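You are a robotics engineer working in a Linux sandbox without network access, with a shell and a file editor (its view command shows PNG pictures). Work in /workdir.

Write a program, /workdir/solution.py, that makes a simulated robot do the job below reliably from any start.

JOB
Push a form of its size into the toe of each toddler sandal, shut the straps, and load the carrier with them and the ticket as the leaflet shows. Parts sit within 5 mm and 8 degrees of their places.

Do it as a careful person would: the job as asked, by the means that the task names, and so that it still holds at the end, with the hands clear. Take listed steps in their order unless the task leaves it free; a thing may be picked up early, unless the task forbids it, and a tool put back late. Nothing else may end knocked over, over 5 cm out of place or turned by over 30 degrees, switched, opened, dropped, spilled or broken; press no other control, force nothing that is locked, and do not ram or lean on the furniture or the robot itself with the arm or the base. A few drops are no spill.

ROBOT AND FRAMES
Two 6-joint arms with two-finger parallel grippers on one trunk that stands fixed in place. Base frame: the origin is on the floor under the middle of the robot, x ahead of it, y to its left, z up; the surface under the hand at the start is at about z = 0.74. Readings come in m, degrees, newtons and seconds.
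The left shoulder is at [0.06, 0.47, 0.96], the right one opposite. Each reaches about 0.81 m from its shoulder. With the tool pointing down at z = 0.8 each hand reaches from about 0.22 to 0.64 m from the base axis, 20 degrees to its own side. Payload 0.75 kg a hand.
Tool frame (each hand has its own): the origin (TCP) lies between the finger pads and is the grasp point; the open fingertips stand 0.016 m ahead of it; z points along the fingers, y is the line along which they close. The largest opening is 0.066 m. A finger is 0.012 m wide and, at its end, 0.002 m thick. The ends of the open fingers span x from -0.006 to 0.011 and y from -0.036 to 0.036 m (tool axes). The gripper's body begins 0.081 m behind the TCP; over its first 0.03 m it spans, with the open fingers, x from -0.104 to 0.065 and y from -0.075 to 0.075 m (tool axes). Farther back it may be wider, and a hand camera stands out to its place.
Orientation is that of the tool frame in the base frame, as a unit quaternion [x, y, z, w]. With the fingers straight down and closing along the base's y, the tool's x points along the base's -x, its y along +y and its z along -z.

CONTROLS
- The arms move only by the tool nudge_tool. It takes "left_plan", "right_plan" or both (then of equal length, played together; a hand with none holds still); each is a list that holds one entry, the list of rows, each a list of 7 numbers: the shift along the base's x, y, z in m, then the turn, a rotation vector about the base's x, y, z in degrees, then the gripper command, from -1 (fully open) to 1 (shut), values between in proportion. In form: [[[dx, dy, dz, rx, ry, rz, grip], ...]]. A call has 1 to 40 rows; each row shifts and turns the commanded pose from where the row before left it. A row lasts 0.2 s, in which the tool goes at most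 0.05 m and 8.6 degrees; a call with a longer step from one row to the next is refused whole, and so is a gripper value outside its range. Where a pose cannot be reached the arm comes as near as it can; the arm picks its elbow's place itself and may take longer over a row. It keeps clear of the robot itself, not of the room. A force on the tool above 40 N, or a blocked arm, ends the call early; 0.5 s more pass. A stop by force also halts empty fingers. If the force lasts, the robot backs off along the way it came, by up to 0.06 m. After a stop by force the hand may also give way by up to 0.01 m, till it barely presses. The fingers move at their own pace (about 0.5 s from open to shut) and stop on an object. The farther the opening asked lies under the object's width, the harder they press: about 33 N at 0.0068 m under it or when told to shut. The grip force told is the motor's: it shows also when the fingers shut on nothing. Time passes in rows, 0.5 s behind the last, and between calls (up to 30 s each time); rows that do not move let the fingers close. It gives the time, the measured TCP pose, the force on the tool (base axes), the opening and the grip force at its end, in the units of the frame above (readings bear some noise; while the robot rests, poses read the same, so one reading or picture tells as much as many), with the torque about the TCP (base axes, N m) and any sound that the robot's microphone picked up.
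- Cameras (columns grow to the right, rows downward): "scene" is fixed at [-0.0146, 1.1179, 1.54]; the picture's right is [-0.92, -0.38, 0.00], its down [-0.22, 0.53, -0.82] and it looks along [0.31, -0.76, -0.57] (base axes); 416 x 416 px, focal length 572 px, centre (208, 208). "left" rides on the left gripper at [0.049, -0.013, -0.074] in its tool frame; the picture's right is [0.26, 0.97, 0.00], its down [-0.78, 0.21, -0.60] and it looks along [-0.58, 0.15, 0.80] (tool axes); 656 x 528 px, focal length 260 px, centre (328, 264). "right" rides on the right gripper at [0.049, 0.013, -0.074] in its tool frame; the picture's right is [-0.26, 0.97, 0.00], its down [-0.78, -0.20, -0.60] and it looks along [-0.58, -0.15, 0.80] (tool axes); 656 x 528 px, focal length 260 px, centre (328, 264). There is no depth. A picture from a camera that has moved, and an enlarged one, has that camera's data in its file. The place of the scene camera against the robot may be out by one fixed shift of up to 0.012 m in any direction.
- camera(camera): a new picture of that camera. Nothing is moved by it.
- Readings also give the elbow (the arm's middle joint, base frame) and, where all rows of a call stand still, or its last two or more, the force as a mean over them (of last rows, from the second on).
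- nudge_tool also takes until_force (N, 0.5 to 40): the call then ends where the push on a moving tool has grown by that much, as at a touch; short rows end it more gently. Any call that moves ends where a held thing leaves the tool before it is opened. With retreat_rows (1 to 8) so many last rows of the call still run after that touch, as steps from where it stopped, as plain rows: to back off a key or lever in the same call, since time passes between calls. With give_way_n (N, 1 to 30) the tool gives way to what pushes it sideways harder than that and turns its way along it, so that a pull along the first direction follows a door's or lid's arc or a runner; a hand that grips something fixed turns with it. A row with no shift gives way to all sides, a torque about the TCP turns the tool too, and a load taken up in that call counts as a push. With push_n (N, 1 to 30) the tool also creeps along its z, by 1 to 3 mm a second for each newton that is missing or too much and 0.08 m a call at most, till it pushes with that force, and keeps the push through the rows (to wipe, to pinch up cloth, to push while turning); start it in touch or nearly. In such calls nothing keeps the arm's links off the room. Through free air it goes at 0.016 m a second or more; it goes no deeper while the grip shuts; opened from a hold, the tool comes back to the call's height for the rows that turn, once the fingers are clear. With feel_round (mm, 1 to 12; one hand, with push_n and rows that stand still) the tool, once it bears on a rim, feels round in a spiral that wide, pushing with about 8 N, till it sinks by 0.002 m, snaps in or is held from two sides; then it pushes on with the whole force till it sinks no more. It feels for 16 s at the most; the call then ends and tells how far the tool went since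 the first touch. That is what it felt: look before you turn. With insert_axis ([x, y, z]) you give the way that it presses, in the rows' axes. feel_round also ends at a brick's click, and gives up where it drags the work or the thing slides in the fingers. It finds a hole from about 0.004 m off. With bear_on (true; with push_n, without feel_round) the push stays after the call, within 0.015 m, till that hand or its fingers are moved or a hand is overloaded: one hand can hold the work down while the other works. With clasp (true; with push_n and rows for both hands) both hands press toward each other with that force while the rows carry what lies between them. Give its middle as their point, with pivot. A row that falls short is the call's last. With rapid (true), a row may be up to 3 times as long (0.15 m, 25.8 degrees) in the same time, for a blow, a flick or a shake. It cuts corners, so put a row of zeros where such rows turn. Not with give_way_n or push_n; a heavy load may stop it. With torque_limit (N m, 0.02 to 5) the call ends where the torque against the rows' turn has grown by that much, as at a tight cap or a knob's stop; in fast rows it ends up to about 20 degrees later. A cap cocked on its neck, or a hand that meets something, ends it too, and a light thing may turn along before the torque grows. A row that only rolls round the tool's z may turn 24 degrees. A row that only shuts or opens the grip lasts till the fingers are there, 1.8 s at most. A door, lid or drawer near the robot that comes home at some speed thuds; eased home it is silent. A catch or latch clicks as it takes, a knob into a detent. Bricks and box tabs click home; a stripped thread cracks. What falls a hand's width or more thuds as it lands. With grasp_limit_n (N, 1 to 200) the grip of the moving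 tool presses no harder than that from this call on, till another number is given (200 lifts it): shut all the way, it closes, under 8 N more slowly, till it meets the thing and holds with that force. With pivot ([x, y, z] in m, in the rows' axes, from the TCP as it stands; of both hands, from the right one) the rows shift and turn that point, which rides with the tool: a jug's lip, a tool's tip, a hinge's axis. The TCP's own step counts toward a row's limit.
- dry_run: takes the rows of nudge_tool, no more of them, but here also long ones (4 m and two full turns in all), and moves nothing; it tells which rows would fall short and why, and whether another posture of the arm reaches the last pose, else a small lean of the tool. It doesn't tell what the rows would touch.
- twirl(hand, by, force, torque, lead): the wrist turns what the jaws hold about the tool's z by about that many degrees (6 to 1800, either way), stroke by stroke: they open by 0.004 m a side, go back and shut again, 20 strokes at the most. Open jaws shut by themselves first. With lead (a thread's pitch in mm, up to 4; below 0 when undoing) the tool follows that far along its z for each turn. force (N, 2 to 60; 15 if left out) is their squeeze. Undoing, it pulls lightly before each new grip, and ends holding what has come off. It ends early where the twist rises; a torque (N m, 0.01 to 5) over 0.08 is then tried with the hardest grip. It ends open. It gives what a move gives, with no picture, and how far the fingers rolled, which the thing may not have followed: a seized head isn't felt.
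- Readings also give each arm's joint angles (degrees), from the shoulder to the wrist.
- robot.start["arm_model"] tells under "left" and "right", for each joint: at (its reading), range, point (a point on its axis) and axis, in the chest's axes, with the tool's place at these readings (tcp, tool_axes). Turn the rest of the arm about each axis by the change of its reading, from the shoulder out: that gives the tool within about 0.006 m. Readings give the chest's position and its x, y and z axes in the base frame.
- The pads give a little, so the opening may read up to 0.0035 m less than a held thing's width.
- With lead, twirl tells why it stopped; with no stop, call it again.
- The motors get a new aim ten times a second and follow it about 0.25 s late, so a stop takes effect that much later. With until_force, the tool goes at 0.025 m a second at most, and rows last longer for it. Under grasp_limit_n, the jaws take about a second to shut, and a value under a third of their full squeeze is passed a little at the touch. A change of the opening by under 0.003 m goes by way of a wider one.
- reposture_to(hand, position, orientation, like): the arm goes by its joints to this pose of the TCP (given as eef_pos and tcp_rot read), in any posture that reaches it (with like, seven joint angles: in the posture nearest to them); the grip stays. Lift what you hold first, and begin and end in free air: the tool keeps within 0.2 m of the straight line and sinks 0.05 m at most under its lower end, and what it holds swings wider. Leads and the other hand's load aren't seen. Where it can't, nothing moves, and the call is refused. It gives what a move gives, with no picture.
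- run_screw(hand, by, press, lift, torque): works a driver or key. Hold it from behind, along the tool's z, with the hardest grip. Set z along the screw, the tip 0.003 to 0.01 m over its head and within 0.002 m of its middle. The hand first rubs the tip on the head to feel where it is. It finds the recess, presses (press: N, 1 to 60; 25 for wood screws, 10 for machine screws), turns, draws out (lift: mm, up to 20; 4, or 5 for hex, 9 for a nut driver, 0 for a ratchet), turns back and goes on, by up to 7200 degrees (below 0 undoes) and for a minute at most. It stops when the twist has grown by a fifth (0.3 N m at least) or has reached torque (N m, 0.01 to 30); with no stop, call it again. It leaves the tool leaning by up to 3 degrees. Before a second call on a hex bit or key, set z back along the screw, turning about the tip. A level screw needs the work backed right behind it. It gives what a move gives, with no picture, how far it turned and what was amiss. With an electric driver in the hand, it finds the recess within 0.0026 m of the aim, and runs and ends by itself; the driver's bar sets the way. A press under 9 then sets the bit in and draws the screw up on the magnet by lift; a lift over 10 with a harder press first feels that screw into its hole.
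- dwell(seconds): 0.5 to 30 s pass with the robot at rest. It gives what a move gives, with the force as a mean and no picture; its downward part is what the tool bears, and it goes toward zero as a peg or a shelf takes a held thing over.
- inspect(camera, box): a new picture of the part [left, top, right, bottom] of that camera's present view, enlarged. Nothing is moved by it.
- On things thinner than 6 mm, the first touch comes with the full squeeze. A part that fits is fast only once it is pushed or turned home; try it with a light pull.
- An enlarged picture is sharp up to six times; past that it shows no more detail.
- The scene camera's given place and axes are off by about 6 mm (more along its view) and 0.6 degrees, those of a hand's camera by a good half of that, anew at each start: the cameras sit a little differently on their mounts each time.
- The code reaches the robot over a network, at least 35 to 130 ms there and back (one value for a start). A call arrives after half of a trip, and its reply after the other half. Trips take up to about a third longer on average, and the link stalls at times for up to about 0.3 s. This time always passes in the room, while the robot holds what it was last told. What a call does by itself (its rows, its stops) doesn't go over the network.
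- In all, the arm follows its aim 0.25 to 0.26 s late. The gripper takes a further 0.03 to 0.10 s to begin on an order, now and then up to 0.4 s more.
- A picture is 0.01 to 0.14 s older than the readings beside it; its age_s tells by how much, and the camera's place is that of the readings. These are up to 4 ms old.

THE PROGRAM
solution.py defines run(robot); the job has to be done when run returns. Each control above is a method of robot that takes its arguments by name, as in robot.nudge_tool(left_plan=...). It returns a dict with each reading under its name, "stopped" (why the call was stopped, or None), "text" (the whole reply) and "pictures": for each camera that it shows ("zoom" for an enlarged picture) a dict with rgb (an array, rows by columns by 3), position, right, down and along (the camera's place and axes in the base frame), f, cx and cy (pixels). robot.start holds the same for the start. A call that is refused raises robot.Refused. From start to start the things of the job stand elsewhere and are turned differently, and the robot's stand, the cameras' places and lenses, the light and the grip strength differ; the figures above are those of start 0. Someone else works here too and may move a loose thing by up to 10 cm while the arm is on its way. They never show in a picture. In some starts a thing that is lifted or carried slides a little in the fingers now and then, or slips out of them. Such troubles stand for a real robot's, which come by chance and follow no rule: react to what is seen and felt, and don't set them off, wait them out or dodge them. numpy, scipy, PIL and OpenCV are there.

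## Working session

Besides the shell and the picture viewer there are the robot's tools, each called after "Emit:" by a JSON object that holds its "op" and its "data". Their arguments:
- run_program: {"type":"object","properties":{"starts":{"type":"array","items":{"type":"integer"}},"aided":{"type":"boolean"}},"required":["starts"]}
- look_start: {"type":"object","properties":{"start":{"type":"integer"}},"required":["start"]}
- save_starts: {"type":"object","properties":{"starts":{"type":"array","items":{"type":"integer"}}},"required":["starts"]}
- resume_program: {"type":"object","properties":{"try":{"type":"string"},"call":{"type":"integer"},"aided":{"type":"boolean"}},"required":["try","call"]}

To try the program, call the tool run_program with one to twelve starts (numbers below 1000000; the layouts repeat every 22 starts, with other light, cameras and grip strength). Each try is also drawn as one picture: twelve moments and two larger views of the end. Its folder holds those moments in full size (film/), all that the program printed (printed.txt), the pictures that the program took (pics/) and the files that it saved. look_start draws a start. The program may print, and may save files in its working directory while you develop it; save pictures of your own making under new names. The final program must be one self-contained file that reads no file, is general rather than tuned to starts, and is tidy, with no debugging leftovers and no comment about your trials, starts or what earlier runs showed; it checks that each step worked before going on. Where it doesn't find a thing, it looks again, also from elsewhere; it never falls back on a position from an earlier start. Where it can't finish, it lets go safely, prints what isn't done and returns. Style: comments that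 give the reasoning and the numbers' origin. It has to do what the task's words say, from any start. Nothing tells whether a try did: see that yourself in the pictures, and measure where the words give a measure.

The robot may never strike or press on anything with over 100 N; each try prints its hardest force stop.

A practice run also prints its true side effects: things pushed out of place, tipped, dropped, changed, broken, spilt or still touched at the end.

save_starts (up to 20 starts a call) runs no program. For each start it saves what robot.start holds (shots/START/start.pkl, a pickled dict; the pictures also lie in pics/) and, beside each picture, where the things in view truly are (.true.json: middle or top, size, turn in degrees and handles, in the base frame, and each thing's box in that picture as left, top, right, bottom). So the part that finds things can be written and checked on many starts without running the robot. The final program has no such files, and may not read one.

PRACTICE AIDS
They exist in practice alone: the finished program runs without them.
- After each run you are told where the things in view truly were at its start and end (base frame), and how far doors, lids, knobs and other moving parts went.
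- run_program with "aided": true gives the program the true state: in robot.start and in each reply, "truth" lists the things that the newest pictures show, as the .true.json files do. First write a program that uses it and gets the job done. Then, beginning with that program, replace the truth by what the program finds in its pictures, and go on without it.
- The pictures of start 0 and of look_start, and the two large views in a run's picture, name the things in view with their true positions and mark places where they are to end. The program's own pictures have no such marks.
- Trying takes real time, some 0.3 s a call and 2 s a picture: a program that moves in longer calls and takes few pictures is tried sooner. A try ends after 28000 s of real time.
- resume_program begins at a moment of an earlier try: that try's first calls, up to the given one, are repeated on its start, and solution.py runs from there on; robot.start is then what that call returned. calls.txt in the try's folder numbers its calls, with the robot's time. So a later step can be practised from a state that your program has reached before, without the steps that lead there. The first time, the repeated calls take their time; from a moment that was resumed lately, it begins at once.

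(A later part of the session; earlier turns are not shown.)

```bash
cd /workdir && cat src/p9_job.py
```

```text
# ---------------------------------------------------------------- the job

LABEL_SEEN = 0.36           # of refine() for a label, which is small: 0.45 and up where there is one, under 0.3 elsewhere
IN_POCKET = np.r_[0.01, 0.01, 2 * MM, 0.04, 0.02, 0.1]          # how a sandal may lie, perhaps on the pocket's rim
AS_SEEN = np.r_[0.01, 0.01, 4 * MM, 0.01, 0.01, 0.05]           # how far two views may misplace the plate
IN_SLOT = np.r_[1 * MM, 1 * MM, 1 * MM, 0.02, 0.06, 0.03]
STRAP_UP = 55 * DEG         # a strap that stands higher than this springs to its rest
STRAP_WIDE = 103 * DEG      # beyond this, the fingers that are to shut it would come down on it
MOST_TRIES = 10
TROUBLES = Failed, ValueError       # the latter comes of a fit or a choice that has nothing to go by


def from_behind(pose, turn, slope):
    """The direction of a look from behind a thing, turned and sloping down by these angles (degrees)."""
    return pose[:3, :3] @ rot(2, turn * DEG) @ rot(1, slope * DEG)[:, 0]


class Job(Cell):
    """The steps of the leaflet. Each raises Failed if it finds that it has not worked."""

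    def __init__(self, robot):
        super().__init__(robot)
        self.tries = collections.Counter()
        self.source = None      # where the held thing was taken from
        self.inspected = False

    # -- taking and putting down

    def sight(self, thing, views, freedom=ON_TABLE):
        """Refine a thing's pose from close views; it may have been moved by a centimetre or two. Returns by how much."""
        turned = [thing.at(frame(thing.pose[:3, 3], rot(2, turn * DEG) @ thing.pose[:3, :3])) for turn in range(-15, 16, 5)]
        score, seen = max((refine(views, guess, freedom, hiding=self.in_front(thing))
                           for guess in (thing, search(views, turned, 0.02)[0][1])), key=lambda entry: entry[0])
        moved = np.dot(gap(seen.pose, thing.pose), (1, thing.radius))
        if score < (CONFIRMED if moved < 0.005 else SEEN):
            raise Failed(f"the {thing.name} is not where it was")
        thing.pose = seen.pose
        return moved

    def check_grip(self, arm):
        low, high = self.held.held_opening
        if not low < arm.opening < high:
            raise Failed(f"the {self.held.name} is not between the fingers")

    def pick(self, arm, thing, hold, lift=True):
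        self.open_up(arm)
        for last in False, False, True:         # what has been moved may still be moving
            self.travel(arm, approach(thing.pose @ hold)[-1])
            if self.sight(thing, [self.look(arm)], thing.freedom) < 0.006:
                break
            if last or self.accesses(thing, thing.pose, np.all(thing.holds == hold, axis=(1, 2)))[self.arms.index(arm)].min() > 8:
                raise Failed(f"the {thing.name} has been moved")
        way = approach(thing.pose @ hold)
        thing.tire_of(hold)
        arm.set_opening(thing.approach_opening, grasp_limit_n=thing.squeeze(hold))
        try:
            arm.move(way[2], way[1], step=0.012, tolerance=0.0018)
            arm.move(way[0], step=0.005, tolerance=0.0013)
            arm.set_opening(0)
            self.held, self.hold, self.source = thing, inv(thing.pose) @ arm.pose, thing.pose
            self.check_grip(arm)
            if lift:
                arm.move(way[1], raised(way[0], CARRYING_HEIGHT + 0.002), step=0.007)
                self.check_grip(arm)
        except Failed:
            self.let_go(arm, thing.approach_opening, way[1:])
            raise

    def let_go(self, arm, opening, way):
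        self.held = None
        arm.set_opening(opening, grasp_limit_n=200)
        arm.move(*way, step=0.008)

    def put_down(self, arm, pose, look=True):
        thing = self.held
        self.travel(arm, raised(pose @ self.hold, CARRYING_HEIGHT + 0.005))
        if look:
            self.sight_held(arm)
        way = approach(pose @ self.hold)
        arm.move(way[1], step=0.008, tolerance=0.001)
        arm.move(raised(way[0], -0.0015), step=0.004, free=False)
        thing.pose = pose
        self.let_go(arm, thing.approach_opening, way[1:])

    def slide(self, arm, thing, hold, motion, pressed=0.0):
        """Take hold of the thing and move it level, without lifting it."""
        self.pick(arm, thing, hold, lift=False)
        start = raised(arm.goal, -pressed)
        try:
            arm.move(start, motion @ start, step=0.002, free=False)
            arm.move(arm.pose, step=0.003, free=False)      # lest the strained arm spring on as it lets go
        finally:
            self.let_go(arm, thing.approach_opening, approach(arm.pose)[1:])

    def fetch(self, thing, goals):
        """Take up the thing by a hold that suits its use, by way of a stop if need be. Returns the arm."""
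        for _ in range(4):
            cost, arm, hold, stop = self.transfer(thing, goals)
            if cost == np.inf:
                break
            self.pick(arm, thing, hold)
            if stop is None:
                return arm
            self.put_down(arm, stop, look=isinstance(thing, Sandal))
        raise Failed(f"no hand can bring the {thing.name} to its place")

    def sight_held(self, arm, hiding=()):
        """See how the held thing lies between the fingers. Returns the view."""
        self.check_grip(arm)
        view = self.look(arm)
        self.held.pose = view.tool @ inv(self.hold)
        pose, share, _ = fit_outline([view], self.held, self.held.reaches, self.held.play, view.tool, hiding)
        if share < 0.12:
            raise Failed(f"the {self.held.name} has turned in the fingers")
        self.held.pose, self.hold = pose, inv(pose) @ view.tool
        return view

    def reach_down(self, arm, opening, way, step=0.008, tolerance=0.0015):
        """Bring the empty fingers to the first of the poses, and on through the others."""
        self.open_up(arm)
        if opening < FULL_OPENING:
            arm.set_opening(opening)
        self.travel(arm, way[0])
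        arm.settle(0.006)
        arm.move(*way[1:], step=step, tolerance=tolerance)

    # -- the carrier

    def make_easy(self, cost_of, easy):
        """Move the carrier to where the next stage is easier, if that is worth it."""
        cost, shift = self.best_shift(cost_of, easy)
        if cost > easy + 3:
            effort, *plan = self.draw_plan()
            with self.supposing():
                if effort < cost:
                    self.move_carrier(plan[-1])
                    effort += self.best_shift(cost_of, easy)[0]
            if effort < cost:
                self.draw_carrier(*plan)
                _, shift = self.best_shift(cost_of, easy)
        if shift:
            self.push_carrier(shift)

    def draw_carrier(self, arm, sandal, hold, pose):
        self.homes.setdefault(self.carrier, self.carrier.pose)
        try:
            self.slide(arm, sandal, hold, pose @ inv(self.carrier.pose), 0.008)     # pressed down, or it climbs out of its pocket
        finally:
            self.move_carrier(pose)
        self.check_carrier(arm)
        self.examine(sandal)
        if sandal not in self.load:
            raise Failed(f"the {sandal.name} has left its pocket")

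    def push_carrier(self, shift):
        self.homes.setdefault(self.carrier, self.carrier.pose)
        pose = self.pushed_pose(shift)
        for thing in self.in_the_way(pose):
            _, arm, hold, stop = self.aside_plan(thing, shift)
            if arm is not None:
                self.pick(arm, thing, hold)
                self.put_down(arm, stop, look=isinstance(thing, Sandal))
        _, arm, way = self.carrier_stroke(shift)
        if arm is None:
            raise Failed("no hand can push the carrier")
        self.reach_down(arm, FULL_OPENING, way[:-1], 0.012)
        along = unit(way[-1][:3, 3] - way[-2][:3, 3])
        edge = beads(apply(self.carrier.pose, ring(*PLATE_HALF, PLATE_TOP)), 0, MM)
        touch = first_touch(hand(FULL_OPENING), way[-1], along, np.vstack([edge] + [thing.beads for thing in self.load]))
        end = shifted(touch, abs(shift) * along)
        try:
            arm.move(touch, end, step=0.005, free=False)
            lag = (end[:3, 3] - arm.pose[:3, 3]) @ along        # the soft arm trails by about 1 mm for each newton
            arm.move(shifted(end, np.clip(lag, 0, 0.012) * along), step=0.005, free=False)
        finally:
            self.move_carrier(pose)
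            arm.move(shifted(arm.pose, -0.012 * along), step=0.008)
        self.check_carrier(arm)

    def way_home(self):
        """The shift that brings the carrier back to about where it stood, as far as a hand can; 0 if it is near enough."""
        whole = (inv(self.carrier.pose) @ self.homes[self.carrier])[1, 3] if self.carrier in self.homes else 0
        shifts = [whole * share for share in (1, 0.8, 0.6, 0.4) if abs(whole * share) > 0.02]
        return next((shift for shift in shifts if self.carrier_stroke(shift)[0] < 4), 0)

    # -- sandals

    def examine(self, sandal):
        """Look at a sandal on the carrier from two sides; it is part of the load while it sits in its pocket."""
        views = self.look_round(self.nearest_arm(sandal.pose[:3, 3]), apply(sandal.pose, sandal.middle),
                                [from_behind(sandal.pose, turn, 58) for turn in (-50, 50)])
        self.track_carrier(views)
        if sandal in self.load:
            self.load.remove(sandal)
        self.sight(sandal, views, IN_POCKET)
        angle = sandal.strap_angle(views)
        sandal.latched &= angle < 20 * DEG
        sandal.stuffed &= angle < STRAP_UP      # while the form can be got at, it is checked anew
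        sandal.strap = 0 if angle < 20 * DEG else angle if angle < STRAP_UP else max(angle, sandal.strap_rest)
        if self.is_seated(sandal, views):
            sandal.pose = flat(*sandal.pose[:2, 3], yaw_of(sandal.pose), self.carrier.place_of(sandal)[2, 3])
            self.load.append(sandal)

    def is_seated(self, sandal, views):
        """A pocket has 3 mm of play and is 5 mm deep, so a sandal that is level and low and near enough is in it.

        Two views may misjudge a height by 2 mm, but then they misjudge the plate's as well.
        """
        plate = fit_outline(views, self.carrier, (6, 4, 2), AS_SEEN, hiding=self.in_front(self.carrier))[0]
        off = inv(self.carrier.at(plate).place_of(sandal)) @ sandal.pose
        ends = box((-70, 70), (-25, 25), [0]) * sandal.scale * MM
        errors = apply(off, ends) - ends
        return np.abs(errors[:, :2]).max() < 4.5 * MM and errors[:, 2].max() < 4.6 * MM     # the soles' edges stand 2 mm high

    def seat(self, sandal):
        if sandal.pose is None:
            raise Failed(f"the {sandal.name} is not to be seen")
        if gap(sandal.pose, self.carrier.place_of(sandal))[0] < 0.02:       # a second look, before it is taken out again
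            self.examine(sandal)
            if sandal in self.load:
                return
        if self.seating_cost(sandal) > 3:
            self.make_easy(lambda: self.seating_cost(sandal) + min(self.stuffing_cost(sandal), 25), 6)
        arm = self.fetch(sandal, self.accesses(sandal, self.carrier.place_of(sandal)))
        self.put_down(arm, self.carrier.place_of(sandal))
        self.examine(sandal)

    # -- forms

    def clear(self, form):
        """Push a form out into the open. Returns whether there was a way."""
        _, arm, way, shift = self.clearing_stroke(form)
        if arm is None:
            return False
        self.reach_down(arm, 0, way)
        touch = first_touch(hand(0), way[-1], unit(shift), form.beads)
        arm.move(touch, shifted(touch, shift), step=0.004, free=False)
        arm.move(shifted(touch, shift - 0.012 * unit(shift)), step=0.008)
        form.pose = self.laid(form.at(shifted(form.pose, shift))).pose
        self.recover()
        return True

    def insert_form(self, sandal):
        lost = [form for form in self.forms if form.size == sandal.size and form.pose is None]
        if lost and self.sight_form(sandal, lost[0]):       # it has dropped just where it was to go
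            return self.forms.remove(lost[0])
        self.make_easy(lambda: self.stuffing_cost(sandal), 6.5)
        forms = self.forms_for(sandal)
        if not forms:
            raise Failed(f"no form {sandal.size} is to be seen")
        if min(self.accesses(form, form.pose).min() for form in forms) > 8 and any(map(self.clear, forms)):
            return
        goals = self.insertions(forms[0], sandal)
        form = min(forms, key=lambda form: self.transfer(form, goals)[0])
        arm = self.fetch(form, goals)
        for again in True, False:
            _, way = self.insertion(arm, form, sandal, self.hold, 30)
            if way is None:
                raise Failed(f"the {form.name} lies badly in the fingers")
            if again:
                self.travel(arm, raised(way[-1], 0.02))
                view = self.sight_held(arm)
                seen = refine([view], sandal, np.r_[1.5 * MM, 1.5 * MM, 1e-5, 1e-5, 1e-5, 0.01], hiding=self.in_front(sandal))
                if seen[0] > SEEN:      # the form may hide most of it
                    sandal.pose = seen[1].pose
        arm.move(way[-1], step=0.008, tolerance=0.0008)
        try:
            arm.move(*way[-2:5:-1], step=0.004, tolerance=0.0012)
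            arm.move(*way[5::-1], step=0.004, free=False)
            self.check_grip(arm)
        except Failed:
            arm.move(*way[len(way) // 2:], step=0.006)
            raise
        self.let_go(arm, arm.opening + 0.007, way[1::2] + way[-1:])
        released = inv(sandal.pose) @ way[0] @ inv(self.hold)
        sandal.form = form.at(frame((released[0, 3], 0, FOOTBED * sandal.scale * MM)))
        self.forms.remove(form)

    def sight_form(self, sandal, form):
        """Look for the form's label in the sandal; note where the form lies and whether it is home. Returns if it is there."""
        views = self.look_round(self.nearest_arm(sandal.pose[:3, 3]), apply(sandal.pose, sandal.middle),
                                [from_behind(sandal.pose, turn, 72) for turn in (-50, 50)], 0.1)
        self.sight(sandal, views, np.r_[0.01, 0.01, 1e-5, 1e-5, 1e-5, 0.05])
        if gap(sandal.pose, self.carrier.place_of(sandal))[0] > 0.008:
            raise Failed(f"the {sandal.name} has been shifted")
        sandal.strap = max(sandal.strap_angle(views), sandal.strap_rest)       # the fingers may have brushed it farther open
        label, strap = Label(sandal.size), sandal.placed[len(sandal.parts):]
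        guesses = [[label.at(sandal.pose @ frame(mm(x, 0, FOOTBED) * sandal.scale, rot(2, turn * DEG)) @ frame(-label.middle * (1, 1, 0)))
                    for turn in range(-24, 25, 6)] for x in (-45, -22, 1)]
        score, label = max((refine(views, search(views, near, 0.014, strap)[0][1], hiding=strap) for near in guesses),
                           key=lambda entry: entry[0])
        if score > LABEL_SEEN:
            sandal.form = form.at(inv(sandal.pose) @ label.pose)
        return score > LABEL_SEEN

    def push_form(self, sandal):
        """The limits leave a margin for the measurement and for the jolt of the strap; they ease as the rounds go by."""
        beyond = 0.004      # the sandal first gives way in its pocket
        for rounds_left in range(11, -1, -1) if sandal.strap > STRAP_UP else []:        # a fallen strap bars the way
            if not self.sight_form(sandal, sandal.form):
                self.forms.append(sandal.form)
                sandal.form = None
                raise Failed(f"no form lies upright in the {sandal.name}")
            errors = sandal.form_errors
            short, turn = errors[0], abs(errors[2])
            straight = np.max(np.abs(errors[1:] - sandal.form_aim) / ALLOWED) < np.interp(rounds_left, (3, 9), (0.78, 0.55))
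            if short < 1.5 * MM and straight or not rounds_left:
                break
            askew = short < 1.5 * MM or short < 8 * MM and turn > 6 * DEG and turn > short / MM * 1.5 * DEG
            if askew and self.straighten(sandal, rounds_left > 2):
                continue
            if short < 1.5 * MM:
                break
            self.shove(sandal, beyond)
            beyond = min(beyond + MM, 0.006)
        if sandal.form_errors[0] > ALLOWED[0]:
            raise Failed(f"the {sandal.form.name} does not go home")
        sandal.stuffed = True

    def shove(self, sandal, beyond):
        self.make_easy(lambda: self.pushing_cost(sandal), 7)
        form = sandal.form.at(sandal.pose @ sandal.form.pose)
        _, arm, way = self.form_stroke(sandal, form)
        if arm is None:
            raise Failed(f"no hand can push the {form.name}")
        ahead = unit(way[-1][:3, 3] - way[-2][:3, 3])
        end = shifted(first_touch(hand(PUSHING_OPENING), way[-1], ahead, form.at(sandal.form_home).beads), beyond * ahead)
        self.reach_down(arm, PUSHING_OPENING, way[:2], 0.006, 0.0013)
        arm.move(*way[2:6], end, step=0.003, free=False)
        arm.move(shifted(end, -0.012 * ahead), raised(shifted(end, -0.016 * ahead), 0.035), step=0.008)

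    def straighten(self, sandal, may_lever):
        """Swing the form's rear about its nose, to where its offset and its turn use like shares of what is allowed.

        A nose that is too far aside for that is levered back: the rear is swung to its side, against the
        edge of the toe cap and a little farther. Returns whether the fingers had room for it.
        """
        lying, nose = sandal.form.pose, mm(FORM_HALF_LENGTH, 0, 0) * sandal.scale
        place = apply(lying, nose)
        (aside, askew), ratio = sandal.form_aim, ALLOWED[0] / ALLOWED[1]
        turn = (place[1] - aside + ratio * askew) / (nose[0] + ratio)
        if may_lever and abs(place[1]) > 6 * MM:
            way_off, lever = np.sign(place[1]), place[0] - VAMP_EDGE * sandal.scale * MM
            at_edge = max(way_off * (place[1] - lever * np.tan(yaw_of(lying))), FORM_PLAY * sandal.scale * MM)
            place[1], turn = 0, -way_off * np.arctan(at_edge / lever)
        goal, rear = frame(place, rot(2, turn)) @ frame(-nose), -0.85 * nose
        side = np.sign(apply(lying, rear)[1] - apply(goal, rear)[1])
        cost, arm, way = self.side_stroke(sandal, sandal.form.at(sandal.pose @ lying), side)
        if cost > risk(MM) + 2:
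            return False
        end = first_touch(hand(0), way[-1], -side * sandal.pose[:3, 1], sandal.form.at(sandal.pose @ goal).beads)
        self.reach_down(arm, 0, way[:3], 0.006, 0.001)
        arm.move(*way[3:], end, step=0.003, free=False)
        arm.move(*way[::-1], step=0.006)
        return True

    # -- straps

    def raise_strap(self, sandal):
        _, arm, way = self.raising_stroke(sandal)
        if arm is None:
            raise Failed(f"no hand can raise the strap of the {sandal.name}")
        self.reach_down(arm, 0, way[:2])
        arm.move(*way[2:], step=0.003, free=False)
        arm.move(shifted(way[-1], (0, 0, 0.01) - 0.02 * sandal.foot * sandal.pose[:3, 1]), step=0.006)
        sandal.stuffed = False      # so that form and strap are looked at again

    def shut_strap(self, sandal):
        _, arm, way = self.strap_stroke(sandal)
        if arm is None:
            raise Failed(f"no hand can reach the strap of the {sandal.name}")
        self.reach_down(arm, 0, way[:2])
        ajar = sandal.at(sandal.pose)
        ajar.strap = 5 * DEG        # where it meets its catch
        touch = first_touch(hand(0), way[-2], unit(way[-1][:3, 3] - way[-2][:3, 3]), ajar.beads[len(sandal.body_beads):])
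        # Pressed straight down, the strap jams on the finger; pressed along its arc, it would roll the sandal over.
        down = sandal.pose[:3, :3] @ rot(0, sandal.foot * 20 * DEG) @ (0, 0, -1)
        clicks = arm.clicks
        try:
            arm.move(*way[2:-1], step=0.006, free=False)
            for press in mm(0, 2.5, 5, 7.5, 10, 12.5):
                if arm.clicks == clicks:
                    arm.move(shifted(touch, press * down), step=0.002, free=False)
        finally:
            arm.move(shifted(touch, -0.004 * down), step=0.002, free=False)
            arm.move(shifted(touch, -0.03 * down), step=0.008)
        # A strap that lay shut already and does not click under the deepest press had caught before.
        sandal.strap, sandal.latched = 0, arm.clicks > clicks or sandal.strap == 0
        self.examine(sandal)

    # -- the ticket

    def sight_ticket(self, slot):
        """Look from two sides at the ticket as it stands in a slot."""
        self.ticket.pose = slot
        return self.look_round(self.nearest_arm(slot[:3, 3]), apply(slot, self.ticket.middle), SIDE_BY_SIDE, 0.08)

    def corner_first(self, arm, slot):
        """The way into a slot, which is only 2 mm longer than the ticket is wide.

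        The ticket goes in tilted, one corner first; that corner is brought against the slot's end, and the
        card is stood up on it. The numbers are the corner's sideways offset and height (mm), and the tilt.
        """
        stations = [(-3, 22, 10), (-3, 11, 10), (1.2, 11, 10), (1.5, 11, 0), (0.7, 6, 0), (0, 1, 0)]
        ways = [slot @ np.array([frame(mm(0, side * (27 + out), z), rot(0, -side * tilt * DEG)) @ frame(mm(0, -side * 27, 0))
                                 for out, z, tilt in stations]) @ self.hold for side in (1, -1)]
        return max(ways, key=lambda way: arm.margin(way).min())

    def slot_in(self, arm, block):
        """Put the held ticket into the slot of the holder or the stand, and let go."""
        for _ in range(4):
            way = self.corner_first(arm, block.pose)
            if gap(arm.goal, way[0])[0] > 0.02:
                self.travel(arm, raised(way[0], 0.008))
            arm.move(raised(way[0], 0.002), step=0.005, tolerance=0.0015)
            view = self.sight_held(arm)
            pose, share, length = fit_outline([view], block, (8, 4, 2), np.r_[2 * MM, 4 * MM, 1e-5, 1e-5, 1e-5, 0.01],
                                              hiding=self.ticket.placed)
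            if share * length > 0.015:
                block.pose = pose
            way = self.corner_first(arm, block.pose)
            arm.move(way[0], step=0.004, tolerance=0.001)
            arm.move(*way[1:-1], step=0.002, free=False)
            self.sight_held(arm, block.placed)
            x, _, z = (inv(block.pose) @ self.ticket.pose)[:3, 3]
            if abs(x) < 0.005 and z < SLOT_DEPTH - 0.005:
                arm.move(raised(way[-1], 0.006 - z), step=0.002, free=False)
                self.ticket.pose = block.pose
                return self.let_go(arm, FULL_OPENING, approach(way[-1])[2:])
            arm.move(raised(way[-1], SLOT_DEPTH + 0.008), step=0.004)
        raise Failed("the ticket does not go into the slot")

    def sight_stand(self):
        views = self.sight_ticket(self.ticket.pose)
        self.sight(self.stand, views)
        self.ticket.pose = raised(self.stand.pose, Ticket.rest)
        self.sight(self.ticket, views, IN_SLOT)

    def move_stand(self, thing, arm, hold, pose):
        self.homes.setdefault(self.stand, self.stand.pose)
        self.slide(arm, thing, hold, pose @ inv(self.stand.pose))
        self.stand.pose, self.ticket.pose = pose, raised(pose, Ticket.rest)
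        self.sight_stand()

    def load_ticket(self):
        ticket = self.ticket
        if ticket.pose is None:
            raise Failed("the ticket is not to be seen")
        if gap(ticket.pose, self.carrier.pose @ Carrier.slot)[0] < 0.03:
            return self.examine_ticket(self.carrier.pose @ Carrier.slot)
        self.sight_stand()
        for _ in range(2):
            if self.best_shift(self.ticket_cost, 4)[0] > 9 and (plan := self.stand_plan()):
                self.move_stand(*plan)
        self.make_easy(self.ticket_cost, 4)
        cost, arm, hold, slot = self.ticket_plan()
        if cost == np.inf:
            raise Failed("no hand can bring the ticket to its holder")
        self.pick(arm, ticket, hold)
        self.sight_held(arm)
        holder = Holder().at(self.carrier.pose @ slot)
        self.slot_in(arm, holder)
        self.examine_ticket(holder.pose)

    def examine_ticket(self, slot):
        """The ticket is part of the load while it stands in the holder; on top of it, it would be 16 mm higher."""
        ticket = self.ticket
        if ticket in self.load:
            self.load.remove(ticket)
        self.sight(ticket, self.sight_ticket(slot), IN_SLOT * 3)
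        off = inv(slot) @ ticket.pose
        if np.abs(apply(off, ticket.middle) - ticket.middle).max() > 6 * MM or tilt_of(off) > 10 * DEG:
            raise Failed("the ticket does not stand in its holder")
        ticket.pose = slot
        self.load.append(ticket)

    # -- the whole

    def free_hand(self, arm):
        """Put back what the hand still holds, and open it."""
        with contextlib.suppress(Failed):       # fingers that have lost their load may take a moment to shut
            arm.send([arm.command] * 4)
        if self.held:
            with contextlib.suppress(Failed):
                self.check_grip(arm)
                if self.held is self.ticket:
                    self.slot_in(arm, Holder().at(self.source))
                else:
                    self.put_down(arm, self.source, look=False)
        if self.held:
            self.held = None
            arm.set_opening(max(arm.opening + 0.007, 0.01), grasp_limit_n=200)
        self.open_up(arm)

    def recover(self):
        """Free the hand, and look where everything is now."""
        for _ in range(3):
            try:
                if self.active:
                    self.free_hand(self.active)
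                return self.survey()
            except TROUBLES as failure:
                print(f"Looking round: {failure}.")

    def due(self):
        """The next step for each sandal and for the ticket, in the leaflet's order: (what for, step, *things)."""
        for sandal in self.sandals:
            if sandal not in self.load:
                yield f"seat the {sandal.name}", self.seat, sandal
            elif not sandal.form:
                yield f"put a form into the {sandal.name}", self.insert_form, sandal
            elif not sandal.stuffed:
                yield f"push the form home in the {sandal.name}", self.push_form, sandal
            elif sandal.strap > STRAP_WIDE and self.tries[f"raise the strap of the {sandal.name}"] < 3:
                yield f"raise the strap of the {sandal.name}", self.raise_strap, sandal
            elif not sandal.latched:
                yield f"shut the strap of the {sandal.name}", self.shut_strap, sandal
        if self.ticket not in self.load:
            yield "put the ticket into its holder", self.load_ticket
        if shift := self.way_home():
            yield "push the carrier back", self.push_carrier, shift
        if not self.inspected:
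            yield "check the load", self.inspect_load

    def attempt(self, aim, step, *things):
        self.tries[aim] += 1
        try:
            step(*things)
        except TROUBLES as failure:
            print(f"Trying to {aim}: {failure}.")
            for form in self.forms:
                form.allow_for_falls()
            self.recover()
            for sandal in set(things) & set(self.load):     # the mishap may have moved it, or its strap
                with contextlib.suppress(*TROUBLES):
                    self.examine(sandal)

    def begin(self):
        for last in False, False, True:
            try:
                self.calibrate()
                break
            except TROUBLES as failure:
                if last:
                    raise
                print(f"Calibrating: {failure}.")
        self.recover()

    def inspect_load(self):
        """A last look from each hand."""
        self.check_load([view for arm in self.arms for view in self.check_carrier(arm)])
        if any(sandal not in self.load for sandal in self.sandals):
            raise Failed("not all sandals are in their pockets")
        self.examine_ticket(self.ticket.pose)
        self.inspected = True

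    def work(self):
        """The steps build on each other, so the work ends at the first that cannot be done."""
        while (entry := next(self.due(), None)) and self.tries[entry[0]] < MOST_TRIES:
            self.attempt(*entry)

    def finish(self):
        """Leave the hands empty and clear, and tell what is not done."""
        with contextlib.suppress(*TROUBLES):
            if self.active:
                self.free_hand(self.active)
                self.park()
        undone = [aim for aim, *_ in self.due()]
        undone += [f"set the form straight in the {sandal.name}" for sandal in self.sandals
                   if sandal.stuffed and np.any(np.abs(sandal.form_errors) > ALLOWED[[0, 0, 1]])]
        print(f"Not done: {'; '.join(undone)}." if undone else "The carrier is loaded.")


def run(robot):
    job = Job(robot)
    try:
        job.begin()
        job.work()
    except TROUBLES as failure:
        print(f"Giving up: {failure}.")
    job.finish()
```

```bash
cd /workdir && cat src/p*.py > solution.py && python3 -m py_compile solution.py && rm -rf tmp/src_064 && cp -r src tmp/src_064
```

```text
(no output)
```

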